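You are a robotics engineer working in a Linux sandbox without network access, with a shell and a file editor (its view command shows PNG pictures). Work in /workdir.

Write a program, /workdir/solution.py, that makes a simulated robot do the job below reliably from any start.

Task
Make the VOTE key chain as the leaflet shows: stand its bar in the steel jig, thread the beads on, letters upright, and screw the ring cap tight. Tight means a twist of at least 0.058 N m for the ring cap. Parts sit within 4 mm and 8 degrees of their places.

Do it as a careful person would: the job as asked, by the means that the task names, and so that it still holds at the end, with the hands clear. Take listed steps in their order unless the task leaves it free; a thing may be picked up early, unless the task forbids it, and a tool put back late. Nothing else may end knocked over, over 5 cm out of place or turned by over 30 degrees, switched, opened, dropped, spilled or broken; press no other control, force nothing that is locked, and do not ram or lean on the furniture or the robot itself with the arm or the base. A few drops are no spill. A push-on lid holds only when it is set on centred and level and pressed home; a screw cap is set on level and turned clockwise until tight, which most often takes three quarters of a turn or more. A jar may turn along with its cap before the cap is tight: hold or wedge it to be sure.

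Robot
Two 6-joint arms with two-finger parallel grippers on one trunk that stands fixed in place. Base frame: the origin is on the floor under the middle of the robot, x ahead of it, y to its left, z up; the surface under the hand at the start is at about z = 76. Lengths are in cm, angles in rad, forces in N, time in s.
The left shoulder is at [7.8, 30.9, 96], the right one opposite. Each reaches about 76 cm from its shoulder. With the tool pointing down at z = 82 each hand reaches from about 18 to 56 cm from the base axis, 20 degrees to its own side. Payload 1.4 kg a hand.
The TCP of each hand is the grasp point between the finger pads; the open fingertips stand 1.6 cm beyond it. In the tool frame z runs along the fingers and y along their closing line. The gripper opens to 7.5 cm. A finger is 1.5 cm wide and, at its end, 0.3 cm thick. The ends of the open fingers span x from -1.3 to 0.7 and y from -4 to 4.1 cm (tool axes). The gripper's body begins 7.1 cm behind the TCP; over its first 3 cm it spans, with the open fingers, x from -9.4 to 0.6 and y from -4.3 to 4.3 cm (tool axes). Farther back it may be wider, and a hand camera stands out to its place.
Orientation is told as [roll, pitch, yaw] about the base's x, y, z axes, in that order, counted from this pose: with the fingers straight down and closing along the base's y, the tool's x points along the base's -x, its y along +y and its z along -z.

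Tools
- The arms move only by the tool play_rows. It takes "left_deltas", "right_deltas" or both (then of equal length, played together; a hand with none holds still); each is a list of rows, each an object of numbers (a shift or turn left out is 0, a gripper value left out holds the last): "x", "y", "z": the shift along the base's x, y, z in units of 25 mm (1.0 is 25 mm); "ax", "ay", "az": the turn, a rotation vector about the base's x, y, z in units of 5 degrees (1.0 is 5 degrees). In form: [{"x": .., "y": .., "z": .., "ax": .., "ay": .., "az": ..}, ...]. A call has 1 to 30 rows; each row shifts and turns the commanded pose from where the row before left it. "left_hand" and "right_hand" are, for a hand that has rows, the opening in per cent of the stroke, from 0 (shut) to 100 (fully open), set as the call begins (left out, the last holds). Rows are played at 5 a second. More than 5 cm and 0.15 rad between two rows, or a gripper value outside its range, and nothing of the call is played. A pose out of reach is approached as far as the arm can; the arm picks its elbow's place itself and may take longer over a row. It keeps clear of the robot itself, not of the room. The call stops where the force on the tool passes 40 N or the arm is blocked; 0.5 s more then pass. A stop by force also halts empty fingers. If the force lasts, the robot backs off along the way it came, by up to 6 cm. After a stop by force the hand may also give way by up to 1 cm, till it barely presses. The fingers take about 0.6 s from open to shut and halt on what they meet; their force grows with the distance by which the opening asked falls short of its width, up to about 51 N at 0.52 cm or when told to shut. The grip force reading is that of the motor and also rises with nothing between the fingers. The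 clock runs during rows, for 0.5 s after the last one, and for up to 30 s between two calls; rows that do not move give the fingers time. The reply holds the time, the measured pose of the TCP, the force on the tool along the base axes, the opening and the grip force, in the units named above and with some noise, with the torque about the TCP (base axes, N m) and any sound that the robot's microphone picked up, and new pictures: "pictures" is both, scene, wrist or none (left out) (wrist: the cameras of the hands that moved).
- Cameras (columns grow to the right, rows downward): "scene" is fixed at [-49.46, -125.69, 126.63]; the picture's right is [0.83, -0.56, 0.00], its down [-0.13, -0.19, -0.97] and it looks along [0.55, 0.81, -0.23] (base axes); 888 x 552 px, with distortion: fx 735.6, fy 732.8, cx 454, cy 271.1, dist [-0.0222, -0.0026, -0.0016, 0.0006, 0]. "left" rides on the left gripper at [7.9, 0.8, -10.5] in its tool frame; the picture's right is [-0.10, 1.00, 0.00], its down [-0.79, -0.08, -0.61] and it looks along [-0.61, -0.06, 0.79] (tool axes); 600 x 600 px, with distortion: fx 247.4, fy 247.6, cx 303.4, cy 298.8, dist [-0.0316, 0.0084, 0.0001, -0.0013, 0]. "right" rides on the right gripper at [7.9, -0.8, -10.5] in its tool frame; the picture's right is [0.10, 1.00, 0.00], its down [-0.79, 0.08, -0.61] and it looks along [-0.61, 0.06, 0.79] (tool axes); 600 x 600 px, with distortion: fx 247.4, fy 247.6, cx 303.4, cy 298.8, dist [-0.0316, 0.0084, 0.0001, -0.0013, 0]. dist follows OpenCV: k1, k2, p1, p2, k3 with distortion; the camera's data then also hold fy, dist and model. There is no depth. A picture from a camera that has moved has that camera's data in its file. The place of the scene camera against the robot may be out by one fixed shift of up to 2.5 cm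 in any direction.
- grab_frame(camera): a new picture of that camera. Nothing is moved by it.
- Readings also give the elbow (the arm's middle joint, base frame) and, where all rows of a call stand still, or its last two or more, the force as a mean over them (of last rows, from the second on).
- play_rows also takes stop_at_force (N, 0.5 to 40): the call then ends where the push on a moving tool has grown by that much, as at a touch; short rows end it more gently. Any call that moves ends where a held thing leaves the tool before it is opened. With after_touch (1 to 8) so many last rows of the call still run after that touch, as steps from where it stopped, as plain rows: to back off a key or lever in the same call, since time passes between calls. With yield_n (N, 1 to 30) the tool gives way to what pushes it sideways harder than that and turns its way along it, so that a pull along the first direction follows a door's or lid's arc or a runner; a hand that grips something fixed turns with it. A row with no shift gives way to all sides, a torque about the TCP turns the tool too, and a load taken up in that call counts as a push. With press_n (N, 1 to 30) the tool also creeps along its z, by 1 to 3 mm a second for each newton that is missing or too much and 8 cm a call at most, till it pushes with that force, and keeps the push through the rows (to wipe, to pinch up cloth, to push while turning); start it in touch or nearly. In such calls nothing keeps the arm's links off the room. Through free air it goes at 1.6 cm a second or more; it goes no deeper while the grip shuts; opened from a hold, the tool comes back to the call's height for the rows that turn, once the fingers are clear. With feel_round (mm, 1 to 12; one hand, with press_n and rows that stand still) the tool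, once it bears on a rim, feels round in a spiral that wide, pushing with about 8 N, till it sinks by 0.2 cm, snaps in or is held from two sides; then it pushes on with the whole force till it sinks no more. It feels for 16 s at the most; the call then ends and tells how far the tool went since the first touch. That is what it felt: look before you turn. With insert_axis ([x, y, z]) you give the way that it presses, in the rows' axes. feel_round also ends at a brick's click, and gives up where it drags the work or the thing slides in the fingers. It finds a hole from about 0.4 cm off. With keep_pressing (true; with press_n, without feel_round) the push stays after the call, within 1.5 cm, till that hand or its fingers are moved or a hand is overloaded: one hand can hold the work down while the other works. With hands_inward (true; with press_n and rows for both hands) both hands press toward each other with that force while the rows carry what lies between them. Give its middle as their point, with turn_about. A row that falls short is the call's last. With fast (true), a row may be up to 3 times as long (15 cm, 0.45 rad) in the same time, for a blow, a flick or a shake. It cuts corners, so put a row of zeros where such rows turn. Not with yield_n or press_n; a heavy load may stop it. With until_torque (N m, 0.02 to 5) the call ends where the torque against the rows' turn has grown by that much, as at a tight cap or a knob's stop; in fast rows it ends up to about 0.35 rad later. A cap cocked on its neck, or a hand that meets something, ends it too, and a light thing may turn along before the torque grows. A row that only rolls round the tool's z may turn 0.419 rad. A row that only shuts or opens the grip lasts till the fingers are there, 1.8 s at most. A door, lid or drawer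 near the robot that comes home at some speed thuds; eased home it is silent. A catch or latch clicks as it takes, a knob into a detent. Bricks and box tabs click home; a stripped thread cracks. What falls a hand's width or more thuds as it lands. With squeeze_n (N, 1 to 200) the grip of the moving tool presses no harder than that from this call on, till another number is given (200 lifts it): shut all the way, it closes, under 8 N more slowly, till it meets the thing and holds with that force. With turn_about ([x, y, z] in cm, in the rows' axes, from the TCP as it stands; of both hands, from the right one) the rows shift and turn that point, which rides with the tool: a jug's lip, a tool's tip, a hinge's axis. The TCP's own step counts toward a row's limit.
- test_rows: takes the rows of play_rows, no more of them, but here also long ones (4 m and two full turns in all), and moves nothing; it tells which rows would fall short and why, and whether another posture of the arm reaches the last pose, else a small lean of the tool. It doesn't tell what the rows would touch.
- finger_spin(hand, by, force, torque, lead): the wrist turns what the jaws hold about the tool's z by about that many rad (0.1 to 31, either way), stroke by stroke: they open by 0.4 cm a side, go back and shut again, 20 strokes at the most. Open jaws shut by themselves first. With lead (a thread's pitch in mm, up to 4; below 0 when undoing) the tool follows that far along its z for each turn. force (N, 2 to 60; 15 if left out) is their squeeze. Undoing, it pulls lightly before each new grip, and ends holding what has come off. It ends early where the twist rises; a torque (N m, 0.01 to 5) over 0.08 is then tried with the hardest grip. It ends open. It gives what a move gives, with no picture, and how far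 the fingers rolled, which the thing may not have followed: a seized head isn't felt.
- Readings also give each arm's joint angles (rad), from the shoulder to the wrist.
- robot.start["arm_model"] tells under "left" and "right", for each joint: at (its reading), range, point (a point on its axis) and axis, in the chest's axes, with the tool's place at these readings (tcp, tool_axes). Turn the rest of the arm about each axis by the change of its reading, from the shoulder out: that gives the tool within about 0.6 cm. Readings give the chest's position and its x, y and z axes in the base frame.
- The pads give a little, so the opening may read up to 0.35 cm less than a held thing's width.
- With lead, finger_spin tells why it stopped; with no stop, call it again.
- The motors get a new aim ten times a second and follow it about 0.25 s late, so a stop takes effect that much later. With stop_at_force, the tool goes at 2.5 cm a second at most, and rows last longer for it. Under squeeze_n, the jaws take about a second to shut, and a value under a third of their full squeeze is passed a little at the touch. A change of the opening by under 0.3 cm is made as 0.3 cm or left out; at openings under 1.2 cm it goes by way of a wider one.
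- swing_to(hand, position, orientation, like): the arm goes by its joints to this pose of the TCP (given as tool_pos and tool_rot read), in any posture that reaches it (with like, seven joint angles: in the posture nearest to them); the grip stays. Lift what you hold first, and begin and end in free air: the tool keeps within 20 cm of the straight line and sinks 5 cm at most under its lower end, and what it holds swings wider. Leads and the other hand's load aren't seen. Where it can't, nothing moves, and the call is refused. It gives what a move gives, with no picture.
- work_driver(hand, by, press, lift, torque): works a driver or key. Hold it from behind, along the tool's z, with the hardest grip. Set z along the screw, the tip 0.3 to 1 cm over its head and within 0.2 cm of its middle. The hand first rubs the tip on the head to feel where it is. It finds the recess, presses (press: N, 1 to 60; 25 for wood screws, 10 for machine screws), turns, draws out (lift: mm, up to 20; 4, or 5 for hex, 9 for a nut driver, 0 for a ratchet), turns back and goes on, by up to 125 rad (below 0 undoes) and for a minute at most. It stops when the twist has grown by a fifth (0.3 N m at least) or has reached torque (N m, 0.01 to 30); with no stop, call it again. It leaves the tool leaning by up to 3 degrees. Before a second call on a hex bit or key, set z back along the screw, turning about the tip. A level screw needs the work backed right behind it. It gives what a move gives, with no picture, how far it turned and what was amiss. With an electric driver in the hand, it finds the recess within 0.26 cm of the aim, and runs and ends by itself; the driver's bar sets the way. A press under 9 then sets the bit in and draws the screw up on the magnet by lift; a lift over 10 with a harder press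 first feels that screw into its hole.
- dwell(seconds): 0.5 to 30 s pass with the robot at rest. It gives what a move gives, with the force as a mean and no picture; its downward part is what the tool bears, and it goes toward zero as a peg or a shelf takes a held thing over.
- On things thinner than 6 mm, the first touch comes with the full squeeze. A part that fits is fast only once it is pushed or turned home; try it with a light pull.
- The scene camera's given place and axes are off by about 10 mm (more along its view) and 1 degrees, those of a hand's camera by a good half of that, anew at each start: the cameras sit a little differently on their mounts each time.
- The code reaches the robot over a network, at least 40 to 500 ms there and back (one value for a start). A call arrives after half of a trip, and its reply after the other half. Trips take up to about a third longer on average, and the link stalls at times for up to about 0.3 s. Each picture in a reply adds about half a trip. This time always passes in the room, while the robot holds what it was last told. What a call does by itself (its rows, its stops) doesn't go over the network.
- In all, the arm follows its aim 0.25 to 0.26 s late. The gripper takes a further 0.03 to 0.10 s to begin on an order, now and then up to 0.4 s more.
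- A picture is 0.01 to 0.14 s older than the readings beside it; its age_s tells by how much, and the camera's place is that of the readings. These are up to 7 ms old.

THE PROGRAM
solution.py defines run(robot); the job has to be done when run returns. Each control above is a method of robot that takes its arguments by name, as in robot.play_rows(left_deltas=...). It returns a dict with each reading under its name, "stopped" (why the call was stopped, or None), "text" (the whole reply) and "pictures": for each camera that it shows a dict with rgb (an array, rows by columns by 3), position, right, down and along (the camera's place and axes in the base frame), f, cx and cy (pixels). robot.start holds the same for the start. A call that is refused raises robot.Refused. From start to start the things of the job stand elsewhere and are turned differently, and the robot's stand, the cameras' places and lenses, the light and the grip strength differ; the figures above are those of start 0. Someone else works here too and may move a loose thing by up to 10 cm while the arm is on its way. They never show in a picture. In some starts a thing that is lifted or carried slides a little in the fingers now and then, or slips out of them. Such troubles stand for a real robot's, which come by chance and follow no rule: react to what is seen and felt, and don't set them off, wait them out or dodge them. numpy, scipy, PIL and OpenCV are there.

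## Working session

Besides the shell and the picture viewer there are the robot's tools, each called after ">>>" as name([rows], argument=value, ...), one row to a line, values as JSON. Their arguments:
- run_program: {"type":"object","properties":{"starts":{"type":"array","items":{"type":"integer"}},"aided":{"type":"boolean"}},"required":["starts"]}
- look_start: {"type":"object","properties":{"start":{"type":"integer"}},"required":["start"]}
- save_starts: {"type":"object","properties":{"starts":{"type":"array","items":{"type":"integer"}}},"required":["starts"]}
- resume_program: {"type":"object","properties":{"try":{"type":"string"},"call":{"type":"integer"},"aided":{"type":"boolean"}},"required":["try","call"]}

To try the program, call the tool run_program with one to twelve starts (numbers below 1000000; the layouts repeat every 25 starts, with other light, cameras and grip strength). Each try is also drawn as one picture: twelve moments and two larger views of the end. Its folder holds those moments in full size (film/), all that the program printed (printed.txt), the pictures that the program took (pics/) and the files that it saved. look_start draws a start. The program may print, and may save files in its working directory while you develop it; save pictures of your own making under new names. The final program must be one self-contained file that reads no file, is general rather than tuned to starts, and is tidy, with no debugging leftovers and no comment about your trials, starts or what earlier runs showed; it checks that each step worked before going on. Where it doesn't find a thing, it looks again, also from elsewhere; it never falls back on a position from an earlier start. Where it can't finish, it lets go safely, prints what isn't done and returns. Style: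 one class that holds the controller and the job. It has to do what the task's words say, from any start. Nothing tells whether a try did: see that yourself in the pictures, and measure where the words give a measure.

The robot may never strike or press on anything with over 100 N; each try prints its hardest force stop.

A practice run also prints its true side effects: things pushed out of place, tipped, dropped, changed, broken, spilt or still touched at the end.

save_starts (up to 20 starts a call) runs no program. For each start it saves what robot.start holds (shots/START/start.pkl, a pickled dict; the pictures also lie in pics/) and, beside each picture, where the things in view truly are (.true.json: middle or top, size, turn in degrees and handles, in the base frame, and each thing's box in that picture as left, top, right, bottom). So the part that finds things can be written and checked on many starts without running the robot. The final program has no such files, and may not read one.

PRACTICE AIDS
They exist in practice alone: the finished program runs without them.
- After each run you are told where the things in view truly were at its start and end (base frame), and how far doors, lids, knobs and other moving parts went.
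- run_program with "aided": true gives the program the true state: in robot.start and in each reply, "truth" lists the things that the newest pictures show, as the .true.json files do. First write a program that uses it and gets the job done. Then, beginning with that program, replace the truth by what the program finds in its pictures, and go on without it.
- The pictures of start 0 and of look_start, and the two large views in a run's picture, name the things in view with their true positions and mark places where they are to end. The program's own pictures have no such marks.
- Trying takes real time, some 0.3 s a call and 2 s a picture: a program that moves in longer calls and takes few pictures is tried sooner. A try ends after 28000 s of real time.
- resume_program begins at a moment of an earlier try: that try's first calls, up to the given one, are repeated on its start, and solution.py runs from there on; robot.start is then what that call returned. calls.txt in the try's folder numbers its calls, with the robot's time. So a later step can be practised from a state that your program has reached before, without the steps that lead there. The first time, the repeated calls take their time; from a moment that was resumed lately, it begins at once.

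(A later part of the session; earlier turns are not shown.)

```bash
cd /workdir; sed -n 40,80p dev/p2.py; cat dev/p2b.py dev/p3.py
```

```text
        return {"bar": 0.0, "cap": BAR_LENGTH - CAP_MOUTH}[name]
    return FOOT[2] + sum(2 * half_height(below) for below in BEADS[:BEADS.index(name)]) + half_height(name)


def corners_of(name):
    signs = np.array(list(itertools.product((-0.5, 0.5), (-0.5, 0.5), np.linspace(-0.5, 0.5, 5))))
    return np.vstack([signs * size + centre for centre, size in SOLIDS[kind_of(name)]])


# A model is a function of the eye's place in the part's frame. It gives the edges seen from there, as rows of
# point, direction, weight of "lighter on its left" and weight of "an edge either way".

def edge(a, b, gap, light=0.0, plain=1.0):
    a, b = np.asarray(a, float), np.asarray(b, float)
    count = max(1, round(norm(b - a) / gap))
    along = (np.arange(count)[:, None] + 0.5) / count
    return np.hstack([a + along * (b - a), np.tile(np.r_[(b - a) / count, light, plain], (count, 1))])


def outline(points, gap, light=0.0, plain=1.0):
    return np.vstack([edge(a, b, gap, light, plain) for a, b in zip(points, np.roll(points, -1, axis=0))])


def circle(centre, axis, radius, count, light=0.0, plain=1.0):
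    """A circle, anticlockwise as seen from where axis points."""
    axis = unit(np.asarray(axis, float))
    u = unit(np.cross(axis, [0.31, 0.83, 0.47]))
    v = np.cross(axis, u)
    angles = np.arange(count)[:, None] * 2 * np.pi / count
    spokes, ways = np.cos(angles) * u + np.sin(angles) * v, np.cos(angles) * v - np.sin(angles) * u
    return np.hstack([centre + radius * spokes, ways * radius * 2 * np.pi / count, np.tile([light, plain], (count, 1))])


def box_edges(eye, centre, size, gap, rim=(0.0, 1.0), brim=(0.0, 0.4), rounding=0.0):
    """A box's edges, with one pair of weights for its outline and one for edges between two faces in view."""
    half, centre, rows = np.array(size) / 2, np.array(centre, float), []
    for k, (i, j) in enumerate(((1, 2), (2, 0), (0, 1))):
        for si, sj in itertools.product((-1, 1), repeat=2):
            seen = int(si * (eye[i] - centre[i]) > half[i]) + int(sj * (eye[j] - centre[j]) > half[j])
            if seen:
                middle, way = centre.copy(), np.eye(3)[k] * (half[k] - 2 * rounding)


# ---------------------------------------------------------------- finding things on the bench

CUBE_SIDES = np.array([np.eye(3), rx(np.pi)] + [rz(k * np.pi / 2) @ rx(np.pi / 2) for k in range(4)])


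def blobs(mask, places):
    """The places (x, y) of each patch of a mask, the largest first."""
    labels, count = ndimage.label(mask)
    return sorted((places[labels == k + 1][:, :2] for k in range(count)), key=len, reverse=True)


def rectangle(points):
    """The middle, length, breadth and heading of the smallest rectangle round points."""
    middle, (a, b), angle = cv2.minAreaRect(np.float32(points))
    return np.array(middle), max(a, b), min(a, b), rad(angle) + (np.pi / 2 if b > a else 0.0)


def opened(mask, size):
    return cv2.morphologyEx(np.uint8(mask), cv2.MORPH_OPEN, np.ones((size, size), np.uint8))


def find_board(views):
    """The pose of the wooden board, or None."""
    top = TABLE + BOARD[2]
    image, places = plan_view(views, *BENCH, top, 0.2)
    wood = (image[..., 0] - image[..., 2]) / (image.sum(-1) + 0.1) > 0.1
    for patch in blobs(opened(wood, 9), places):
        middle, length, breadth, yaw = rectangle(patch)
        if abs(length - BOARD[0]) < 3 and abs(breadth - BOARD[1]) < 2.5:
            T = pose(rz(yaw), [*middle, top])
            T = fit(board_model, views_of(views, T[:3, 3], 10, 4.0), T, blurs=(0.8, 0.5, 0.3, 0.15, 0.1))[0]
            ends = [T, T @ pose(rz(np.pi))]
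            blocks = [fit(block_model, views_of(views, apply(end, BLOCK_AT), 6), end, (0, 0, 0, 0.1, 0.1, 0.1))[1]
                      for end in ends]
            return ends[int(np.argmax(blocks))]
    return None


def find_table(views):
    """A frame on the table's front edge with x away from the robot, and rows (x, y, how far it is bare all round)."""
    image, places = plan_view(views, *BENCH, TABLE, 0.25)
    light, tint = image.mean(-1), (image[..., 0] - image[..., 2]) / (image.sum(-1) + 0.1)
    labels, _ = ndimage.label(opened((light > 0.6) & (np.abs(tint) < 0.06), 5))
    bare = (labels > 0) & (np.bincount(labels.ravel())[labels] > 2400)
    front = places[bare.argmax(0), np.arange(bare.shape[1])][bare.any(0)]
    slope, start = stats.siegelslopes(front[:, 0], front[:, 1])
    room = 0.25 * ndimage.distance_transform_edt(np.pad(bare, 1))[1:-1, 1:-1]
    return pose(rz(-np.arctan(slope)), [start, 0.0, TABLE]), np.c_[places[::4, ::4, :2].reshape(-1, 2), room[::4, ::4].ravel()]


def triangulate(views, pairs):
    """The places of matched features that were seen from clearly different directions."""
    places = []
    for i, j, rays_i, rays_j in pairs:
        A, B = views[i].T, views[j].T
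        a, b, base = rays_i @ A[:3, :3].T, rays_j @ B[:3, :3].T, B[:3, 3] - A[:3, 3]
        cosine = (a * b).sum(1)
        along = (a @ base - cosine * (b @ base)) / (1 - cosine ** 2 + 1e-9)
        good = (np.abs(epipolar(A, B, rays_i, rays_j)[0]) < 0.8) & (cosine < np.cos(rad(10))) & (along > 3)
        places.append((A[:3, 3] + a * along[:, None])[good])
    return np.vstack(places)


def find_plane(points, normal, within, width):
    """The unit normal, near the given one, and the points of the plane that holds most of the points."""
    random, best = np.random.default_rng(0), points[:0]
    for a, b, c in points[random.integers(len(points), size=(600, 3))]:
        tried = unit(np.cross(b - a, c - a))
        if abs(tried @ normal) > np.cos(within):
            best = max(best, points[np.abs((points - a) @ tried) < width], key=len)
    if len(best) < 20:
        return None, best
    for _ in range(3):
        middle = best.mean(0)
        found = np.linalg.eigh(np.cov(best.T))[1][:, 0]
        best = points[np.abs((points - middle) @ found) < width]
    return found * np.sign(found @ normal), best


def find_leaflet(views, points, board):
    """The pose of the leaflet that stands behind the board, or None."""
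    behind = points - board[:3, 3]
    behind = points[(behind[:, 0] > 0) & (behind[:, 0] < 30) & (behind[:, 2] > 1) & (behind[:, 2] < 32)]
    normal, sheet = find_plane(behind, ry(LEAFLET_LEAN)[:, 0], 0.4, 0.25) if len(behind) > 20 else (None, None)
    if normal is None:
        return None
    R = rz(heading(normal)) @ ry(LEAFLET_LEAN)
    foot = sheet.mean(0) - R[:, 2] * (sheet[:, 2].mean() - TABLE) / R[2, 2]
    middle = np.array([0.0, 0.0, 10.0])
    seen = views_of(views, foot + R @ middle, 8, 4.0)
    shifts = np.outer(np.arange(-16, 16, 0.3), R[:, 1])
    T = best_of(leaflet_model, seen, foot + R @ middle, [R], shifts, 0.5, 1, middle, 38.0)[0]
    return fit(leaflet_model, seen, T, SLIDING, blurs=(0.4, 0.2))[0]


def sweep(model, views, tiles, turns, heights, blur, size):
    """Poses on square tiles of the bench where a thing of this size seems to be, the likeliest first."""
    shifts, found = grid_of(TILE / 2, blur, heights), []
    for centre in tiles:
        patches = close_ups(views_of(views, centre, 6), centre, 0.8 * TILE + size, blur)
        for R in turns if len(patches) > 1 else ():
            scores = agreement(model, patches, pose(R, centre), np.broadcast_to(R, (len(shifts), 3, 3)), centre + shifts)
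            found += [(scores[k], pose(R, centre + shifts[k])) for k in np.argsort(-scores)[:150] if scores[k] > 0.1]
    poses = []
    for _, T in sorted(found, key=lambda pair: -pair[0]):
        if all(np.hypot(*(T[:2, 3] - other[:2, 3])) > 1.3 * size for other in poses):
            poses.append(T)
    return poses


def best_fit(model, views, options, **how):
    return max((fit(model, views, T, **how) for T in options), key=lambda found: found[1], default=(None, -1.0))


def find_jig(views, tiles, empty=True):
    model, turns = functools.partial(jig_model, empty=empty), [rz(a) for a in rad(np.arange(0, 180, 15))]
    options = sweep(model, views, tiles, turns, (TABLE + JIG[2] - tiles[0][2],), 0.5, 5.0)[:3]
    fits = [fit(model, views_of(views, T[:3, 3], 7, 2.0), T, SLIDING, blurs=(0.4, 0.2, 0.1, 0.06)) for T in options]
    return max(fits, key=lambda found: found[1], default=(None, -1.0))


def colour_at(views, centre):
    """The white-balanced colour of a bead's body at centre."""
    colours = []
    for view in views:
        spots = [circle(centre, view.T[:3, 3] - centre, radius, 16)[:, :3] for radius in (0.4, 0.65)]
        colours.append(sample(view.rgb, project(view, np.vstack(spots))) / white_of(view))
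    return np.vstack(colours)


def kinds_for(colours):
    """The kinds of part that may show these colours."""
    red, green, blue = (colours / (colours.sum(1, keepdims=True) + 0.05)).T
    if np.mean((red > 0.5) & (green < 0.26)) > 0.25:
        return ["T"]
    if np.mean(blue > 0.43) > 0.25:
        return ["V"]
    if np.mean(colours.max(1) < 0.22) > 0.45:
        return ["bar", "O", "E"]
    return ["E"] if np.mean(blue < 0.16) > 0.4 else ["round", "O", "cap", "E"]


def search(name, views, centre):
    """The pose of a part that lies, stands or leans with its body near centre, and how well it fits."""
    model, kind = model_of(name), kind_of(name)
    near, close = grid_of(0.4, 0.2, (-0.4, 0.0, 0.4)), grid_of(0.1, 0.1, (-0.1, 0.0, 0.1))
    if kind == "cube":
        leans = [np.eye(3)] + [rz(a) @ rx(rad(25)) @ rz(-a) for a in rad(np.arange(0, 360, 60))]
        turns = [lean @ rz(a) for lean in leans for a in rad(np.arange(0, 90, 15))]
        blanks = [fit(blank_model, views, T, blurs=(0.15,))[0] for T in best_of(blank_model, views, centre, turns, near, 0.2, 3)]
        options = [T for blank in blanks
                   for T in best_of(model, views, blank[:3, 3], blank[:3, :3] @ CUBE_SIDES, close, 0.12, 2)]
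        return best_fit(model, views, options)
    if kind == "round":
        turns = [np.eye(3)] + [rz(a) @ rx(rad(tilt)) for tilt, step in ((25, 60), (50, 30), (78, 18))
                               for a in rad(np.arange(0, 360, step))]
        options = best_of(model, views, centre, turns, grid_of(0.5, 0.1), 0.12, 4)
        return best_fit(model, views, options, sway=(0.5, 0.5, 0.5, 0.3, 0.3, 0.07), blurs=(0.12, 0.06))
    if kind == "cap":
        turns = [rz(a) @ rx(rad(tilt)) @ rz(rad(roll)) for a in rad(np.arange(0, 360, 15))
                 for tilt, roll in ((0, 0), (80, 0), (98, 0), (113, 0), (95, -25), (95, 25))]
        options = [T for body in (0.7, RING_HEIGHT)
                   for T in best_of(model, views, centre, turns, near * 1.5, 0.22, 3, body * UP, 5.0)]
        return best_fit(model, views, options)
    turns = [rz(a) for a in rad(np.arange(0, 90, 15))] + [rz(a) @ rx(np.pi / 2 + 0.04) for a in rad(np.arange(0, 360, 6))]
    model = functools.partial(bar_model, BLOCK[2])
    options = [T for body in (1.0, 1.8) for T in best_of(model, views, centre, turns, near, 0.25, 2, body * UP, 13.0)]
    return best_fit(model, views, options)


def squared_up(name, T):
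    """T without its tilt, where the part rests nearly flat on one of its faces."""
    axes = T[:3, :3].T if kind_of(name) == "cube" else T[None, :3, 2]
    axis = axes[np.abs(axes[:, 2]).argmax()]
    axis = axis * np.sign(axis[2])
    within = {"cube": 10, "round": 14}.get(kind_of(name), 5)
    return pose(turn_onto(axis, UP) @ T[:3, :3], T[:3, 3]) if angle_between(axis, UP) < rad(within) else T

# ---------------------------------------------------------------- room for the hand

def finger_section(z):
    """A finger's back edge, front edge and thickness at the tool's z."""
    return [np.interp(-z, -FINGER[:, 0], FINGER[:, k]) for k in (1, 2, 3)]


@functools.cache
def hand_shape(hand):
    """Balls (x, y, z, radius, finger) that cover a hand; finger is -1 or 1 for those that ride on one."""
    balls = []
    for z in np.r_[1.6:-0.5:-0.3, -1.0:-6.3:-0.65]:
        back, front, thick = finger_section(z)
        gap = 0.3 if z > -0.9 else 0.7
        for x in np.linspace(back, front, int((front - back) / gap) + 2):
            for y in np.linspace(0, thick, int(thick / 0.9) + 2):
                balls += [(x, side * y, z, 0.0, side) for side in (-1, 1)]
    balls += [(x, y, z, 1.0, 0) for x in np.linspace(-8.8, 0.6, 9) for y in np.linspace(-3.8, 3.8, 7)
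              for z in (-7.1, -9.4)]
    balls += [(-4.4, 0.0, z, 3.6, 0) for z in (-11.5, -13.5, -15.5)]
    balls += [(x, 0.8 * SIDE[hand], -11.5, 0.9, 0) for x in np.arange(0.0, 7.0)]
    balls += [(8.3, 0.8 * SIDE[hand], -11.0, 2.4, 0)]
    return np.array(balls)


def hand_balls(hand, T, width):
    """The centres and radii of balls that cover the hand at T and its forearm."""
    shape = hand_shape(hand)
    centres = apply(T, shape[:, :3] + np.outer(shape[:, 4], [0.0, width / 2, 0.0]))
    q = joints_for(T, hand)
    if q is None:
        return centres, shape[:, 3]
    chain = arm_chain(q, hand)[0]
    arm = np.vstack([np.linspace(chain[1], chain[2], 7), np.linspace(chain[2], chain[3], 3)])
    return np.vstack([centres, arm]), np.r_[shape[:, 3], [4.0] * 7, [4.8] * 3]


def thinned(centres, radii):
    """Fewer balls, for distances that need not be exact."""
    keep = (radii > 0) | (np.arange(len(radii)) % 5 == 0)
    return centres[keep], radii[keep]


def box(T, centre, size):
    return T @ pose(p=centre), np.array(size, float) / 2


def clearance(centres, radii, boxes, least=10.0):
    """The least gap between balls and boxes, up to least."""
    columns = np.ascontiguousarray(centres.T)
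    low, high = (columns - radii).min(1), (columns + radii).max(1)
    middles, reaches = np.array([T[:3, 3] for T, _ in boxes]).reshape(-1, 3), [half @ half for _, half in boxes]
    bounds = norm(middles - np.clip(middles, low, high), axis=1) - np.sqrt(reaches)
    for k in np.argsort(bounds):
        if bounds[k] > max(least, 0.0):
            break
        T, half = boxes[k]
        over = np.abs(T[:3, :3].T @ (columns - T[:3, 3:])) - half[:, None]
        outside = np.sqrt((np.maximum(over, 0.0) ** 2).sum(0))
        least = min(least, (outside + np.minimum(over.max(0), 0.0) - radii).min())
    return least


def body_gap(q, hand):
    """The gap that a hand and its wrist leave to the robot's body at these joint angles, up to 3."""
    T = arm_chain(q, hand)[1]
    if min(apply(T, [WRIST, (8.3, 0.0, -11.0), (0.0, 0.0, 0.0)])[:, 0]) > 26.0:
        return 3.0
    return clearance(*hand_balls(hand, T, STROKE), [box(np.eye(4), *solid) for solid in BODY], 3.0)


def cheapest_way(costs, is_free):
    """The stops that follow stop 0 on the cheapest way to stop 1 over free legs, or None if none is soon found."""
    free = set()
    for _ in range(300):
        toward, way = csgraph.dijkstra(costs, indices=1, return_predecessors=True)[1], [0]
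        while toward[way[-1]] >= 0:
            way.append(toward[way[-1]])
        for leg in zip(way, way[1:]):
            if leg not in free and not is_free(*leg):
                costs[leg] = costs[leg[::-1]] = np.inf
                break
            free.add(leg)
        else:
            return way[1:] or None
    return None


def hand_mask(lens, eye, width, size):
    """1 where a camera, at eye in a gripper's tool frame, sees past that gripper to what it holds."""
    camera, mask = Record(lens=lens, T=eye), np.ones(size, np.uint8)
    solids = [list(itertools.product((-9.4, 1.3), (-4.9, 4.9), (-6.2, -11.0))),
              list(itertools.product((-7.0, -1.5), (-3.2, 3.2), (-9.0, -15.0)))]
    for side in (-1, 1) if abs(eye[1, 3]) < 3 else (np.sign(eye[1, 3]),):
        sections = [list(itertools.product((back, front), (side * width / 2, side * (width / 2 + thick)), (z,)))
                    for z, back, front, thick in np.vstack([FINGER, [-7.6, *FINGER[-1, 1:]]])]
        solids += [a + b for a, b in zip(sections, sections[1:])]
    for corners in solids:
        if apply(inv(eye), corners)[:, 2].min() > 0.5:
            cv2.fillConvexPoly(mask, cv2.convexHull(np.int32(np.round(project(camera, corners)))), 0)
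    return cv2.erode(mask, np.ones((3, 3), np.uint8))


# ---------------------------------------------------------------- ways to hold and to rest the parts

PITCHES, YAWS = rad(np.arange(-180, 180, 7.5)), rad(np.arange(0, 360, 15))


def hover_for(name):
    """How high over its hold on a part the hand may travel."""
    return HOVER + 3.5 * (name == "bar")


def grasp(key, R, point, inside, width, spare=1.2, cost=0.0):
    """A hold with the tool's axes R and the part's point at inside in the tool frame.

    Holds that the part's symmetry makes alike have the same key.
    """
    return Record(key=key, T=pose(R, point - R @ inside), point=np.array(point, float), width=width,
                  opening=width + spare, cost=cost)


def clears_ring(option):
    """Whether fingers that hold the cap like this keep off its ring."""
    x, y, z = apply(inv(option.T), circle(RING_HEIGHT * UP, (0, 1, 0), RING, 40)[:, :3]).T
    back, front, _ = finger_section(z)
    return np.max([back - x, x - front, z - FINGER[0, 0], option.width / 2 - np.abs(y)], axis=0).min() > WIRE + 0.08


def cap_grasps():
    """Holds on the cap's barrel, across its ring from above, and on the ring's wire with one finger in the ring."""
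    found = []
    for k, pitch in enumerate(PITCHES):
        if rad(70) < abs(pitch) < rad(130):
            for (j, yaw), (spare, cost) in itertools.product(enumerate(YAWS), ((1.2, 0.0), (0.6, 0.5))):
                barrel = (grasp(("barrel", k, j % 12), aim(yaw, pitch), height * UP, (0.1, 0.0, 1.2), 2 * BARREL, spare, cost)
                          for height in (0.6, 0.45, 0.3))
                found += itertools.islice(filter(clears_ring, barrel), 1)
        elif rad(-10) < pitch < rad(50):
            how = (RING_HEIGHT * UP, (0.0, 0.0, 0.8))
            found += [grasp(("ring flat", k), aim(yaw, pitch), *how, 2 * WIRE, 1.6) for yaw in YAWS[::12]]
            found += [grasp(("ring edges", k), aim(yaw, pitch), *how, 2 * (RING + WIRE)) for yaw in YAWS[6::12]]
    for key in itertools.product(["wire"], range(-90, 91, 30), (0, 180), (-20, 0, 20), (-25, 0, 12, 25)):
        along, flip, roll, pitch = rad(key[1:])
        for side in (rz(0.0), rz(np.pi)):
            R = side @ ry(along) @ rx(np.pi / 2)
            found.append(grasp(key, R @ rx(roll) @ aim(flip, pitch), RING_HEIGHT * UP + RING * R[:, 1], (0.05, 0.0, 1.3),
                               2 * WIRE + 0.1, 0.8))
    return found


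@functools.cache
def grasps_for(kind):
    if kind == "cap":
        return cap_grasps()
    found, centre = [], np.zeros(3)
    for k, pitch in enumerate(PITCHES):
        level, across = [aim(yaw, pitch) for yaw in YAWS], [rx(s * np.pi / 2) @ aim(0.0, pitch) for s in (-1, 1)]
        if kind == "cube":
            for depth, spare, cost in ((1.15, 1.2, 0.0), (1.15, 0.6, 0.5), (1.55, 0.8, 0.8), (1.85, 0.6, 1.5)):
                how = (centre, (0.1, 0.0, depth), 2 * CUBE, spare, cost)
                found += [grasp(("letters", k), R, *how) for R in level[::6]]
                found += [grasp(("holes", s, k % 12), R, *how) for s, R in enumerate(across)]
        elif kind == "round":
            for spare, cost in ((1.2, 0.0), (0.6, 0.5)):
                found += [grasp(("waist", k), R, centre, (0.15, 0.0, 1.2), 2 * BALL, spare, cost) for R in level]
                found += [grasp(("holes",), R, centre, (0.15, 0.0, 1.25), 2 * BALL_HALF, spare, cost) for R in across]
        else:
            found += [grasp(("shaft", k, j % 6), R, 7.0 * UP, (0.0, 0.0, 0.5), 2 * SHAFT, 1.6) for j, R in enumerate(level)]
    return found


def holds_of(name, hands=HANDS, without=()):
    """The pairs of hand and kind of hold that there are for a part."""
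    return {(hand, option.key) for hand in hands for option in grasps_for(kind_of(name)) if option.key[0] not in without}


def rests_for(kind):
    """The poses in which a part may be put down, over the origin."""
    if kind == "cube":
        return [pose(rz(yaw) @ side, CUBE * UP) for side in CUBE_SIDES for yaw in YAWS[:6]]
    if kind == "round":
        lying = [pose(rz(yaw) @ CUBE_SIDES[2], BALL * UP) for yaw in YAWS[:12:3]]
        return lying + [pose(side, BALL_HALF * UP) for side in CUBE_SIDES[:2]]
    if kind == "bar":
        return [pose(rz(yaw)) @ pose(rx(np.pi / 2), (0.0, 5.0, FOOT[0] / 2)) for yaw in YAWS]
    return [pose(rz(yaw)) @ pose(rx(rad(tilt)) @ rz(rad(roll)), (0.0, 2.0, height)) for yaw in YAWS[::2]
            for tilt, roll, height in ((98, 0, 0.8), (91, 24, 0.7), (91, -24, 0.7))]
```

```bash
cd /workdir; cat dev/p4.py dev/p5.py
```

```text
# ---------------------------------------------------------------- the controller and the job

class KeyChainJob:
    def __init__(self, robot):
        self.robot = robot
        self.reply = robot.start
        self.mount = {hand: inv(reading_pose(robot.start, hand)) @ camera_pose(robot.start["pictures"][hand])
                      for hand in HANDS}
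        self.lens = {hand: lens_of(robot.start["pictures"][hand]) for hand in HANDS}
        self.size = robot.start["pictures"]["right"]["rgb"].shape[:2]
        self.errors = {hand: np.zeros(len(ARM_ERROR)) for hand in HANDS}
        self.level = np.eye(4)
        self.command = {hand: reading_pose(robot.start, hand) for hand in HANDS}
        self.lead = {hand: np.zeros(3) for hand in HANDS}
        self.bias = {hand: np.zeros(3) for hand in HANDS}
        self.high, self.views, self.pairs = [], [], []
        self.board = self.edge = self.leaflet = self.bare = None
        self.parts = {}
        self.load = dict.fromkeys(HANDS)
        self.mounted, self.placed = [], 0
        self.turned, self.tight = 0.0, False
        self.attempt, self.setbacks = (None, None), collections.Counter()
        self.random = np.random.default_rng(0)

    # ------------------------------------------------------------ where the hands are

    def eye(self, hand):
        return nudged(self.mount[hand], self.errors[hand][6:])

    def joints(self, hand):
        return joints_for(reading_pose(self.reply, hand), hand)

    def tool_at(self, hand, q):
        """The true pose of the fingers where the joints read q."""
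        return shifted(self.level @ arm_chain(q + joint_error(q, hand, self.errors[hand]), hand)[1], self.bias[hand])

    def tool(self, hand):
        return self.tool_at(hand, self.joints(hand))

    def joints_to_read(self, hand, T):
        """What the joints read with the fingers truly at T, or None out of reach."""
        q = joints_for(inv(self.level) @ shifted(T, -self.bias[hand]), hand)
        return None if q is None else q - joint_error(q, hand, self.errors[hand])

    def slack(self, hand, T):
        """How far the arm is from a joint's end or the robot's body with the fingers at T; negative out of reach."""
        q = self.joints_to_read(hand, T)
        least = -1.0 if q is None else min(((q - JOINT_LOW) * LOW_WEIGHT).min(), (JOINT_HIGH - q).min())
        return least if least < -0.1 or (gap := body_gap(q, hand)) >= 3.0 else min(least, 0.05 * gap)

    def width(self, hand):
        return self.reply[hand + "_width"]

    # ------------------------------------------------------------ moving

    def play(self, paths, widths=None, **options):
        """Commands a list of poses, as they are read, for each hand; tells why it stopped, if it did."""
        count = max(map(len, paths.values()))
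        rows = {}
        for hand, path in paths.items():
            poses = [self.command[hand]] + path + path[-1:] * (count - len(path))
            steps = [between(a, b) / np.repeat([rad(5), 2.5], 3) for a, b in zip(poses, poses[1:])]
            rows[hand] = [dict(zip(("ax", "ay", "az", "x", "y", "z"), map(float, step))) for step in steps]
            self.command[hand] = path[-1]
        for hand, width in (widths or {}).items():
            options[hand + "_hand"] = float(np.clip(100 * width / STROKE, 0, 100))
        for first in range(0, count, 30):
            deltas = {hand + "_deltas": rows[hand][first:first + 30] for hand in rows}
            self.reply = self.robot.play_rows(**deltas, **options)
            if why := self.reply["stopped"] or "out of reach" * ("out of reach" in self.reply["text"]):
                break
        for hand in paths:
            reading = reading_pose(self.reply, hand)
            if why or norm(between(reading, self.command[hand])[3:]) > 2.5:
                self.command[hand], self.lead[hand] = reading, np.zeros(3)
        return why

    def move(self, paths, widths=None, **options):
        """Plays paths along which nothing should be met."""
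        if why := self.play(paths, widths, **options):
            raise RuntimeError("a move was cut short: %s" % why)

    def grip(self, hand, width, **options):
        self.move({hand: [self.command[hand]]}, {hand: width}, **options)

    def joint_path(self, hand, stops, step=3.5):
        """Poses, as they are read, along straight lines in the joints from here through these joint angles."""
        path, q = [], joints_for(self.command[hand], hand)
        q = self.joints(hand) if q is None else q
        for goal in stops:
            fine = [arm_chain(a, hand)[1] for a in np.linspace(q, goal, 13)]
            longest = max(max(norm(d[3:]) / step, norm(d[:3]) / 0.135) for d in map(between, fine, fine[1:]))
            path += [arm_chain(a, hand)[1] for a in np.linspace(q, goal, int(12 * longest) + 2)[1:]] + fine[-1:]
            q = goal
        self.lead[hand], self.bias[hand] = np.zeros(3), np.zeros(3)
        # A nearly straight arm takes longer to come to rest.
        return path + path[-1:] * (4 if q[2] < 1.0 else 0)

    def line_path(self, hand, stops, step):
        """Poses, as they are read, that take the fingers straight through these true poses."""
        path = [self.command[hand]]
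        for T in stops:
            if self.slack(hand, T) < -0.02:
                raise RuntimeError("the way leads out of the arm's reach")
            start = path[-1]
            way = between(start, shifted(arm_chain(self.joints_to_read(hand, T), hand)[1], self.lead[hand]))
            count = int(max(norm(way[3:]) / step, norm(way[:3]) / 0.1)) + 1
            path += [nudged(start, way * k / count) for k in range(1, count + 1)]
        return path[1:]

    def slide(self, hand, *stops, step=0.5, **options):
        self.move({hand: self.line_path(hand, stops, step)}, **options)

    def lower(self, hand, T, rise=0.6, step=0.3):
        """After a move down, brings the fingers down onto T with the lead that the joints' friction then needs."""
        trail = self.command[hand][:3, 3] - reading_pose(self.reply, hand)[:3, 3]
        self.lead[hand] = np.clip(0.3 * self.lead[hand] + 0.7 * trail, -0.4, 0.4)
        self.slide(hand, shifted(T, rise * UP), T, step=step)

    def obstacles(self, without=()):
        """Boxes that cover the bench and what stands on it."""
        boxes = [box(self.edge, (39.7, 0.0, -2.5), (80.0, 300.0, 5.0)), box(self.board, -BOARD[2] / 2 * UP, BOARD),
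                 box(self.board, BLOCK_AT + BLOCK[2] / 2 * UP, BLOCK),
                 box(self.leaflet, (4.85, 0.0, 15.5), (10.0, LEAFLET[0] + 1.5, 32.0)),
                 box(self.edge, (apply(inv(self.edge), self.leaflet[:3, 3])[0] + 20.0, 0.0, 15.0), (20.0, 300.0, 30.0))]
        boxes += [box(self.board, peg + 0.2 * UP, (0.35, 0.35, 0.5)) for peg in PEGS]
        for name, T in self.parts.items():
            if name not in without and not self.is_held(name):
                boxes += [box(T, *solid) for solid in SOLIDS[kind_of(name)]]
        return boxes

    def is_held(self, name):
        return any(load is not None and load.name == name for load in self.load.values())

    def balls(self, hand, T, width):
        """The centres and radii of balls that cover a hand at T, its forearm and its load."""
        centres, radii = hand_balls(hand, T, width)
        if (load := self.load[hand]) is None:
            return centres, radii
        corners = apply(T @ load.T, corners_of(load.name))
        return np.vstack([centres, corners]), np.r_[radii, np.zeros(len(corners))]

    def other_balls(self, hand):
        return thinned(*self.balls(OTHER[hand], self.tool(OTHER[hand]), self.width(OTHER[hand])))

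    def room(self, hand, T, width, boxes, other=None):
        """The least gap that the hand at T leaves to these boxes and to the balls of the other hand."""
        centres, radii = self.balls(hand, T, width)
        gap = clearance(centres, radii, boxes, 3.0)
        if other is not None:
            centres, radii = thinned(centres, radii)
            gap = min(gap, (distance.cdist(centres, other[0]) - radii[:, None] - other[1]).min() - 2.0)
        return gap

    def withdraw(self, hand, length=4.0):
        """Draws a hand off what it is near, in the direction that leaves it the most room."""
        T, boxes, other = self.tool(hand), self.obstacles(), self.other_balls(hand)
        back, inward = -T[:3, 2], unit((shoulder(hand) - T[:3, 3]) * [1, 1, 0])

        def merit(way):
            stops = [shifted(T, share * length * way) for share in (0.1, 0.2, 0.35, 0.6, 1.0)]
            gaps = [min(self.room(hand, stop, self.width(hand), boxes, other), 2.0) for stop in stops]
            return gaps[-1] + sum(gap + 20 * min(gap, 0.1) for gap in gaps) - 50 * (self.slack(hand, stops[-1]) < 0.02)

        ways = unit(np.array([UP, back, back + UP, back * [1, 1, 0.01], inward + UP, inward]))
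        self.slide(hand, shifted(T, length * max(ways, key=lambda way: merit(way) + 0.2 * way[2])))

    def route(self, hand, goal, width):
        """Joint angles through which the hand gets to goal with room around it and its load, or None."""
        boxes, other, start = self.obstacles(), self.other_balls(hand), self.tool(hand)
        ends = [(T[:3, 3], self.room(hand, T, width, boxes, other)) for T in (start, goal)]
        if ends[1][1] < 0:
            return None

        def is_free(q):
            T = self.tool_at(hand, q)
            wanted = min([1.5] + [gap - 0.2 + 0.15 * norm(T[:3, 3] - end) for end, gap in ends])
            return self.room(hand, T, width, boxes, other) >= wanted and body_gap(q, hand) > 0.1

        def leg_is_free(a, b):
            return all(map(is_free, np.linspace(a, b, int(np.abs(b - a) @ LEVERS / 1.5) + 2)[1:-1]))

        vias = [pose(aim(-0.3 * SIDE[hand], 0.4), [x, 20.0 * SIDE[hand], 98.0]) for x in (30.0, 40.0)]
        for T in (start, goal):
            high = max(97 - T[2, 3], 2)
            vias += [shifted(T, by) for by in ([0, 0, 4], [0, 0, 10], [-3, 0, 8], [-6, 0, high], [-12, 0, 6], -6 * T[:3, 2])]
        stops = [self.joints(hand), self.joints_to_read(hand, goal)]
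        vias = [self.joints_to_read(hand, T) for T in vias if self.slack(hand, T) > 0.02]
        for _ in range(3):
            stops += filter(is_free, vias)
            # A leg counts by its length, and for more where a load that slipped would miss the table.
            places = apply(inv(self.edge), [self.tool_at(hand, q)[:3, 3] for q in stops])
            overhang = np.maximum(3.0 - places[:, 0], 0.0) * (self.load[hand] is not None)
            costs = distance.cdist(stops, stops, w=LEVERS ** 2) + 1.0 + 2 * (overhang + overhang[:, None])
            if way := cheapest_way(costs, lambda a, b: leg_is_free(stops[a], stops[b])):
                return [stops[k] for k in way]
            shares = self.random.choice([0.0, 0.0, 0.3, 0.7, 1.0, 1.0], (50, 1))
            vias = stops[0] + shares * (stops[1] - stops[0]) + 0.3 * self.random.standard_normal((50, 6))
            vias = np.clip(vias, JOINT_LOW + 0.1 / LOW_WEIGHT, JOINT_HIGH - 0.1)
        return None

    def try_travel(self, hand, goal, width=None):
        """Takes a hand to goal through free air, sending the other hand aside if need be; False with no free way."""
        if self.slack(hand, goal) < 0:
            return False
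        span = max(self.width(hand), width or 0.0)
        if self.room(hand, goal, span, [], self.other_balls(hand)) < 1.0 or (way := self.route(hand, goal, span)) is None:
            self.park(OTHER[hand])
            if width is not None and width < span:
                self.grip(hand, span := width)
            way = self.route(hand, goal, span)
        if way is not None:
            self.move({hand: self.joint_path(hand, way)}, None if width is None else {hand: width})
        return way is not None

    def travel(self, hand, goal, width=None):
        if not self.try_travel(hand, goal, width):
            raise RuntimeError("no free way for the %s hand" % hand)

    def park(self, hand):
        goal = pose(aim(0.0, 0.35), [30.0, 42.0 * SIDE[hand], 97.0])
        if norm(self.tool(hand)[:3, 3] - goal[:3, 3]) > 2:
            way = self.route(hand, goal, self.width(hand))
            if way is not None:
                self.move({hand: self.joint_path(hand, way)})

    # ------------------------------------------------------------ looking

    def snap(self, hand):
        """A picture from a hand's camera, placed by the arm's readings."""
        picture = self.robot.grab_frame(camera=hand)["pictures"][hand]
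        q = joints_for(camera_pose(picture) @ inv(self.mount[hand]), hand)
        view = Record(hand=hand, rgb=picture["rgb"], lens=self.lens[hand], q=q, mount=self.mount[hand],
                      T=self.tool_at(hand, q) @ self.eye(hand))
        view.clear = hand_mask(view.lens, self.eye(hand), self.width(hand), self.size)
        view.clear &= hand_mask(view.lens, inv(self.tool(OTHER[hand])) @ view.T, self.width(OTHER[hand]), self.size)
        return view

    def viewpoint(self, hand, target, reach, dislike, other=None):
        """The cost and the pose from which a hand's camera best sees target, given a dislike of each line of sight."""
        eye, width, here = self.eye(hand), self.width(hand), self.tool(hand)
        mask = cv2.erode(hand_mask(self.lens[hand], eye, width, self.size), np.ones((51, 51), np.uint8))
        boxes, options = self.obstacles() + [box(self.edge, (40.0, 0.0, 2.5), (80.0, 300.0, 5.0))], []
        for yaw, pitch, below in itertools.product(heading(target - shoulder(hand)) + rad(np.arange(-90, 91, 15)),
                                                   rad([-10, 5, 20, 35, 48, 60]), rad([0, 12, 24, 36])):
            R = aim(yaw, pitch)
            sight = eye[:3, :3] @ [0.0, -np.sin(below), np.cos(below)]
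            if sample(mask, project(Record(lens=self.lens[hand], T=eye), eye[:3, 3] + sight)) < 1:
                continue
            sight = R @ sight
            for far in (1.0, 1.25, 1.6, 2.1):
                T = pose(R, target - reach * far * sight - R @ eye[:3, 3])
                way = 0.1 * norm(T[:3, :3] - here[:3, :3]) + norm(T[:3, 3] - here[:3, 3]) / 100
                options.append((far + dislike(sight) + way, T))
        for cost, T in sorted(options, key=lambda option: option[0]):
            if self.slack(hand, T) > 0.06 and self.room(hand, T, width, boxes, other) > 1.5:
                return cost, T
        return np.inf, None

    def inspect(self, target, count, hands=HANDS, reach=13.0, slope=rad(60), apart=0.7):
        """New views of a place from different sides."""
        def dislike(sight):
            novelty = min([angle_between(sight, target - view.T[:3, 3]) for view in views] + [apart])
            return 0.8 * abs(dip(sight) - slope) - 2 * novelty

        views = []
        for _ in range(count):
            options = [(*self.viewpoint(hand, target, reach, dislike), hand) for hand in hands]
            for _, T, hand in sorted(options, key=lambda option: option[0] + 2 * (self.load[option[2]] is not None)):
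                if T is not None and self.try_travel(hand, T):
                    views.append(self.snap(hand))
                    break
        return views

    # ------------------------------------------------------------ getting to know the bench

    def take_in(self, views, spreads):
        """Adds views to those of the bench, learns the arms' errors from them all and finds the board."""
        for view in views:
            view.features = find_features(view)
            self.pairs += [(len(self.views), k, *shared) for k, known in enumerate(self.views)
                           if (shared := match_features(view, known))]
            self.views.append(view)
        self.shift_views(inv(self.level))
        adjust(self.views, self.pairs, self.errors, spreads)
        board = find_board(self.high)
        if board is None:
            raise RuntimeError("the board is not to be seen")
        board = fit(board_model, views_of(self.views, board[:3, 3], 16, 4.0), board, blurs=(0.15, 0.1))[0]
        self.board = pose(rz(heading(board[:3, 0])), [*board[:2, 3], TABLE + BOARD[2]])
        self.level = self.board @ inv(board)
        self.shift_views(self.level)

    def shift_views(self, T):
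        for view in self.views:
            view.T = T @ view.T

    def tiles(self, centre=None, radius=np.inf):
        """The middles of square tiles that cover the bench round the board, or their part round centre."""
        board, front = (apply(inv(self.edge), T[:3, 3]) for T in (self.board, self.leaflet))
        xs, ys = np.arange(TILE / 2, front[0] + 9, TILE), board[1] + np.arange(-36, 27, TILE)
        tiles = apply(self.edge, list(itertools.product(xs, ys, [0.8])))
        leaflet = self.obstacles()[3:4]
        return [tile for tile in tiles if clearance(tile[None], 0.0, leaflet) > -1.5
                and (centre is None or np.hypot(*(tile - centre)[:2]) < radius)]

    def scan(self):
        """Pictures of the bench from high up, with both wrists turned many ways."""
        views = []
        for right, left in SCAN:
            goals = {hand: pose(aim(rad(yaw), rad(pitch)), [x, y, z])
                     for hand, (x, y, z, yaw, pitch) in zip(HANDS, (right, left))}
            if self.leaflet is None:
                paths = {hand: self.joint_path(hand, [self.joints_to_read(hand, goals[hand])]) for hand in HANDS}
                self.move(paths, dict.fromkeys(HANDS, STROKE))
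                views += [self.snap(hand) for hand in HANDS]
            else:
                views += [self.snap(hand) for hand in HANDS if self.try_travel(hand, goals[hand])]
        return views

    def map_bench(self):
        """Finds the table's edge, the leaflet, the jig and the bar, which the hands have to keep clear of."""
        self.edge, self.bare = find_table(self.high)
        leaflet = find_leaflet(self.high, triangulate(self.views, self.pairs), self.board)
        if leaflet is None:
            raise RuntimeError("the leaflet is not to be seen")
        self.leaflet, known = leaflet, self.parts.get("jig")
        near = known is not None and len(self.views) > len(self.high)
        jig, score = find_jig(self.views, self.tiles(known[:3, 3], TILE) if near else self.tiles(), not self.placed)
        if score < 0.3:
            raise RuntimeError("the jig is not to be seen")
        if known is not None and jig[:3, 0] @ known[:3, 0] < 0:
            jig = jig @ pose(rz(np.pi))
        stack = ORDER[:self.placed]
        self.parts = {name: jig @ inv(known) @ T if name in stack else T
                      for name, T in self.parts.items() if name in stack or self.is_held(name)}
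        self.parts["jig"] = jig
        self.identify(["bar"], self.views, [apply(self.board, BLOCK_AT + 1.5 * UP)], 0.3)
        if "bar" in self.parts and norm(self.parts["bar"][:3, 3] - apply(self.board, BLOCK_AT)) < 0.6:
            self.parts["bar"] = pose(self.board[:3, :3], self.parts["bar"][:3, 3])

    def close_views(self):
        """Pictures of the board and the jig from nearby."""
        jig, views = self.parts["jig"][:3, 3], []
        along = sorted((apply(self.board, (x, y, 0.0)) for x, y in ((-9, -4), (-5, 3), (0, -4), (5, 3), (11, -2))),
                       key=lambda place: place[1])
        for place in along[::-1]:
            views += self.inspect(place, 2, ("left",), reach=15.0, slope=rad(50))
        self.park("left")
        for place in along[2::-1] + [jig]:
            views += self.inspect(place, 2, ("right",), reach=15.0, slope=rad(50))
        return views + self.inspect(jig + 9 * UP, 3, ("right",), reach=15.0, slope=rad(20), apart=1.0)

    def survey(self):
        """Looks the whole bench over; the same pictures calibrate the arms."""
        self.high, self.views, self.pairs = self.scan(), [], []
        self.take_in(self.high, (20, 12, 8, 5, 3, 2, 1.5, 1, 0.7, 0.5, 0.5, 0.5))
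        self.map_bench()
        self.take_in(self.close_views(), (6, 4, 3, 2, 1.5, 1, 0.7, 0.5, 0.5))
        self.map_bench()
        if self.placed > len(self.mounted) and not self.check_seated(ORDER[self.placed - 1], []):
            self.placed -= 1
            del self.parts[ORDER[self.placed]]
        if not self.look_for(ORDER, [self.high, self.views], self.views):
            board, views = apply(inv(self.edge), self.board[:3, 3]), []
            for side in (22, 14, 6, -2, -10, -20, -30):
                views += self.inspect(apply(self.edge, board + (0.0, side, 0.0)), 3, reach=19.0)
            self.look_for(ORDER, [views], views)

    # ------------------------------------------------------------ finding the parts

    def identify(self, names, views, places, least):
        """Enters those of the named parts that the views show at these places; gives the places left in doubt."""
        doubtful = []
        for place in places:
            missing = [name for name in names if name not in self.parts]
            seen = views_of(views, place, 6)
            taken = self.obstacles()[3:5] + self.obstacles()[5 + len(PEGS):]
            if not missing or len(seen) < 2 or clearance(place[None], 0.0, taken) < 0.35:
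                continue
            kinds = kinds_for(colour_at(seen, place))
            wanted = {name.split()[-1]: name for name in missing[::-1]}
            if not any(kind in wanted for kind in kinds):
                continue
            best = (-1.0, None, None)
            for kind in kinds:
                if best[0] < 0.5 and (kind in wanted or kind in LETTERS):
                    T, score = search(kind, seen, place)
                    best = max(best, (score - 0.06 * (kind == "round"), kind, T), key=lambda found: found[0])
            score, kind, T = best
            if kind in wanted and score >= least:
                self.parts[wanted[kind]] = squared_up(kind, T)
            elif score >= 0.27:
                doubtful.append((-score, tuple(place)))
        return [np.array(place) for _, place in sorted(doubtful)]

    def look_for(self, names, sweeps, views):
        """Searches the bench for the named parts, with a closer look at places in doubt; True if all were found."""
        doubtful, tried = [], np.zeros((1, 3))
        areas = [(self.tiles(), (0.0, BOARD[2]), 20), (self.tiles(self.parts["jig"][:3, 3], 1.3 * TILE), (JIG[2],), 3)]
        for batch in sweeps:
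            if any(name not in self.parts for name in names):
                places = [T[:3, 3] for tiles, heights, count in areas
                          for T in sweep(lump_model, batch, tiles, [np.eye(3)], heights, 0.2, 1.0)[:count]]
                places = [place for place in places if norm(tried - place, axis=1).min() > 0.5]
                tried = np.vstack([tried] + places)
                doubtful += self.identify(names, views, places, 0.42)
        for place in doubtful[:5]:
            if any(name not in self.parts for name in names):
                self.identify(names, self.inspect(place, 3), [place], 0.36)
        return all(name in self.parts for name in names)

    def find_again(self, name):
        """Looks at a part that was put down, since it may have settled another way."""
        place = apply(self.parts[name], SOLIDS[kind_of(name)][0][0])
        views = self.inspect(place, 3)
        del self.parts[name]
        self.identify([name], views, [place], 0.36)

    def confirm(self, name, hand, within=0.5):
        """Sets a hand's pose right against a resting part; False where its camera doesn't show that part there."""
        model = functools.partial(bar_model, BLOCK[2]) if name == "bar" else model_of(name)
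        shift = misplacement(self.snap(hand), Record(model=model, T=self.parts[name], point=np.zeros(3)), within)
        if shift is not None:
            self.bias[hand] = self.bias[hand] + shift
        return shift is not None
```

```bash
cd /workdir; cat dev/p6.py; 
```

```text
    # ------------------------------------------------------------ planning

    def effort(self, hand, T, opening, boxes, rise):
        """How awkward it is for a hand to come down onto T from that far over it; None where it can't."""
        slack = self.slack(hand, T)
        if slack < 0.04 or (slack := min(slack, self.slack(hand, shifted(T, rise * UP)))) < 0.04:
            return None
        centres, radii = hand_balls(hand, T, opening)
        if (floor := clearance(centres, radii, boxes[:2])) < -0.1 or (gap := clearance(centres, radii, boxes[2:], 2.0)) < -0.1:
            return None
        low = clearance(centres + 0.5 * UP, radii, boxes[:2])
        grazing = 40 * (max(0.02 - floor, 0.0) + max(0.1 - gap, 0.0))
        pitch = np.arctan2(-T[2, 0], -T[2, 2])
        posture = min(1.5 * (pitch - 0.4) ** 2, 2.0) + 4 * T[2, 1] ** 2
        return 0.08 / slack + 0.25 / max(gap, 0.1) + 0.3 / max(low, 0.1) + grazing + posture

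    def outlook(self, hand, T):
        """How badly both cameras could watch a small part meet the bar's tip, with the hand that holds it at T."""
        sight = -T[:3, :3] @ self.eye(hand)[:3, 3]
        away = abs(wrap(-SIDE[hand] * heading(sight) - rad(65)))
        return 4 * np.clip(away - rad(40), 0.0, 1.0) if dip(sight) < rad(44) else np.inf

    def holds_at(self, name, T, keys, boxes, rise, plain=True, known=None, watched=False):
        """For each of these pairs of hand and kind of hold, the cost and the grasp that take or leave a part at T best."""
        found, known = {}, {} if known is None else known
        for option in grasps_for(kind_of(name)):
            up = T[2, :3] @ option.T[:3, :3]
            if up[2] > 0.2 or abs(up[1]) > 0.6 or (plain and option.cost):
                continue
            for key in keys.intersection(itertools.product(HANDS, [option.key])):
                tool = T @ option.T
                extra = option.cost + 4.0 * self.setbacks[name, key] + (self.outlook(key[0], tool) if watched else 0.0)
                if found.get(key, (1e3,))[0] < extra + 2.0:
                    continue
                mark = (key[0], option.opening, (tool[:3].round(2) + 0.0).tobytes())
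                if mark not in known:
                    known[mark] = self.effort(key[0], tool, option.opening, boxes, rise)
                if known[mark] is not None and known[mark] + extra < found.get(key, (np.inf,))[0]:
                    found[key] = (known[mark] + extra, option)
        return found

    def spots(self, name):
        """Free places to put a part down: handy for the right hand, for the left, for both, and near the part."""
        reach = norm(corners_of(name), axis=1).max() if name in ("bar", "cap") else 0.0
        places = [np.r_[x, y, TABLE] for x, y, room in self.bare if room >= 2.5 + 0.4 * reach]
        places += [apply(self.board, (x, 0.0, 0.0)) for x in (-6.0, -3.0, 0.2, 3.4, 6.6, 9.8) if reach < 6]
        boxes = self.obstacles([name])
        boxes = boxes[2:5] + boxes[5 + len(PEGS):]
        gaps = np.array([min(clearance(place[None] + UP, 0.0, boxes), 7.0) for place in places])
        places, gaps = np.array(places)[gaps > 2.6 + 0.4 * reach], gaps[gaps > 2.6 + 0.4 * reach]
        far = {hand: np.abs(norm(places[:, :2] - shoulder(hand)[:2], axis=1) - 35) for hand in HANDS}
        near = norm(places - self.parts[name][:3, 3], axis=1)
        costs = (far["right"] + 0.1 * near, far["left"] + 0.3 * near, np.maximum(*far.values()), far["right"] + near)
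        return [places[k] for k in {int(np.argmin(cost - 1.5 * gaps + 4 * self.whim(name, len(gaps)))) for cost in costs}]

    def whim(self, name, count=None):
        """A random cost that makes the choices differ after troubles with a part."""
        return self.random.uniform(0.0, 1.5 * min(self.setbacks[name], 3), count)

    def plan(self, name, goals, top, keys):
        """The next move that brings a part down from the height top to a goal (pose, cost) in one of these holds.

        It names a hand, its grasp, where to take the part and whether that is the goal or a rest on the way.
        """
        boxes, onward, known = self.obstacles([name]), {}, {}
        for T, extra in goals:
            holds = self.holds_at(name, T, keys, boxes, top - T[2, 3], watched=top > TABLE + BAR_LENGTH)
            for key, (cost, option) in holds.items():
                if (cost := cost + extra + self.whim(name)) < onward.get(key, (np.inf,))[0]:
                    onward[key] = (cost, T, option, True)
        first = {(hand, load.grasp.key): (0.0, load.grasp) for hand, load in self.load.items() if load is not None}
        first = first or self.holds_at(name, self.parts[name], holds_of(name), boxes, hover_for(name), False)

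        def best(holds):
            return min([(cost + onward[key][0], key) for key, (cost, _) in holds.items() if key in onward],
                       default=(np.inf, None))

        for useful, enough in ((set(first) | set(onward), 7.5), (holds_of(name), 18.0)):
            if best(first)[0] < enough:
                break
            rests = [shifted(T, spot) for spot in self.spots(name) for T in rests_for(kind_of(name))]
            rests = [(T, self.holds_at(name, T, useful, boxes, hover_for(name), True, known)) for T in rests]
            for T, holds in rests * 3:
                rest_cost = best(holds)[0] + 3.0
                for key, (cost, option) in holds.items():
                    if cost + rest_cost < onward.get(key, (np.inf,))[0]:
                        onward[key] = (cost + rest_cost, T, option, False)
        key = best(first)[1]
        if key is None:
            raise RuntimeError("no way to take the %s" % name)
        (_, T, there, final), here = onward[key], first[key][1]
        return Record(key=key, grasp=here, to=pose(T[:3, :3] @ there.T[:3, :3] @ here.T[:3, :3].T, T[:3, 3]), final=final)

    # ------------------------------------------------------------ taking and leaving parts

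    def holds(self, hand):
        """Whether the fingers stand as wide as their load is."""
        width = self.load[hand].grasp.width
        return max(width - 0.45, 0.4 * width) < self.width(hand) < width + 0.3

    def held_pose(self, hand):
        return self.tool(hand) @ self.load[hand].T

    def carrying(self, hand, T):
        """The tool's pose that has the held part at T."""
        return T @ inv(self.load[hand].T)

    def see_load(self, hand):
        """Corrects the held part's place in the hand, where it may have slid, by a new view; gives that view."""
        load, held, view = self.load[hand], self.held_pose(hand), self.snap(hand)
        right, down, _ = sight_axes(view, apply(held, load.grasp.point))
        T, score = track(model_of(load.name), view, held, np.array([0.25 * right, 0.8 * down]))
        if not self.holds(hand) or score < 0.2:
            raise RuntimeError("the %s isn't in the fingers as it should be" % load.name)
        load.T, self.parts[load.name] = inv(self.tool(hand)) @ T, T
        return view

    def take_hold(self, name, hand, option):
        """Comes down onto a part under the eye of the hand's camera and shuts the fingers on it."""
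        goal = self.parts[name] @ option.T
        seen = self.confirm(name, hand, 0.7)
        if seen:
            self.slide(hand, shifted(goal, 2.0 * UP), step=0.7)
        if not seen or not self.confirm(name, hand):
            raise RuntimeError("the %s is no longer where it was" % name)
        for rise in (1.6, 0.6, 0.6):
            self.lower(hand, goal, rise, 0.4)
            self.confirm(name, hand, 0.25)
            off = between(self.tool(hand), goal)[3:]
            if norm(off) < 0.17 and abs(off @ goal[:3, 1]) < 0.08:
                break
        self.grip(hand, 0.0, squeeze_n=TOUCH)
        self.grip(hand, 0.0, squeeze_n=SQUEEZE)
        T = pose(option.T[:3, :3].T, (inv(self.tool(hand)) @ self.parts[name])[:3, 3])
        self.load[hand] = Record(name=name, grasp=option, seat=None, T=shifted(T, [0.0, -apply(T, option.point)[1], 0.0]))
        if not self.holds(hand):
            self.let_go(hand)
            raise RuntimeError("the fingers missed the %s" % name)

    def pick(self, name, hand, option):
        self.travel(hand, shifted(self.parts[name] @ option.T, hover_for(name) * UP), option.opening)
        self.take_hold(name, hand, option)
        self.slide(hand, shifted(self.tool(hand), 3.0 * UP))
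        self.see_load(hand)

    def let_go(self, hand, T=None):
        """Opens the fingers, leaving their load at T or where it is, and draws them off."""
        load = self.load[hand]
        self.parts[load.name], self.load[hand] = self.held_pose(hand) if T is None else T, None
        self.grip(hand, max(load.grasp.width, self.width(hand)) + min(load.grasp.opening - load.grasp.width, 0.9))
        self.withdraw(hand)

    def put_down(self, hand, T):
        self.travel(hand, shifted(self.carrying(hand, T), 3.0 * UP))
        self.slide(hand, shifted(self.carrying(hand, T), 1.5 * UP))
        self.see_load(hand)
        self.lower(hand, self.carrying(hand, T), 1.2)
        self.let_go(hand, T)

    def set_aside(self, hand):
        name = self.load[hand].name
        goals = [(shifted(T, spot), 0.0) for spot in self.spots(name) for T in rests_for(kind_of(name))]
        self.put_down(hand, self.plan(name, goals, TABLE + 5.0, holds_of(name)).to)

    def fetch(self, name, goals, top, hands=HANDS[:1]):
        """Gets a part into a hand, held so that it can come down onto one of the goals; tells the hand and the goal."""
        for _ in range(6):
            if name not in self.parts:
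                raise RuntimeError("the %s is not to be found" % name)
            self.attempt = (name, None)
            step = self.plan(name, goals, top, holds_of(name, hands, ("holes", "wire")))
            hand, self.attempt = step.key[0], (name, step.key)
            if self.load[hand] is None:
                self.pick(name, hand, step.grasp)
            if step.final:
                return hand, step.to
            self.put_down(hand, step.to)
            self.find_again(name)
        raise RuntimeError("the %s could not be turned the right way" % name)
```

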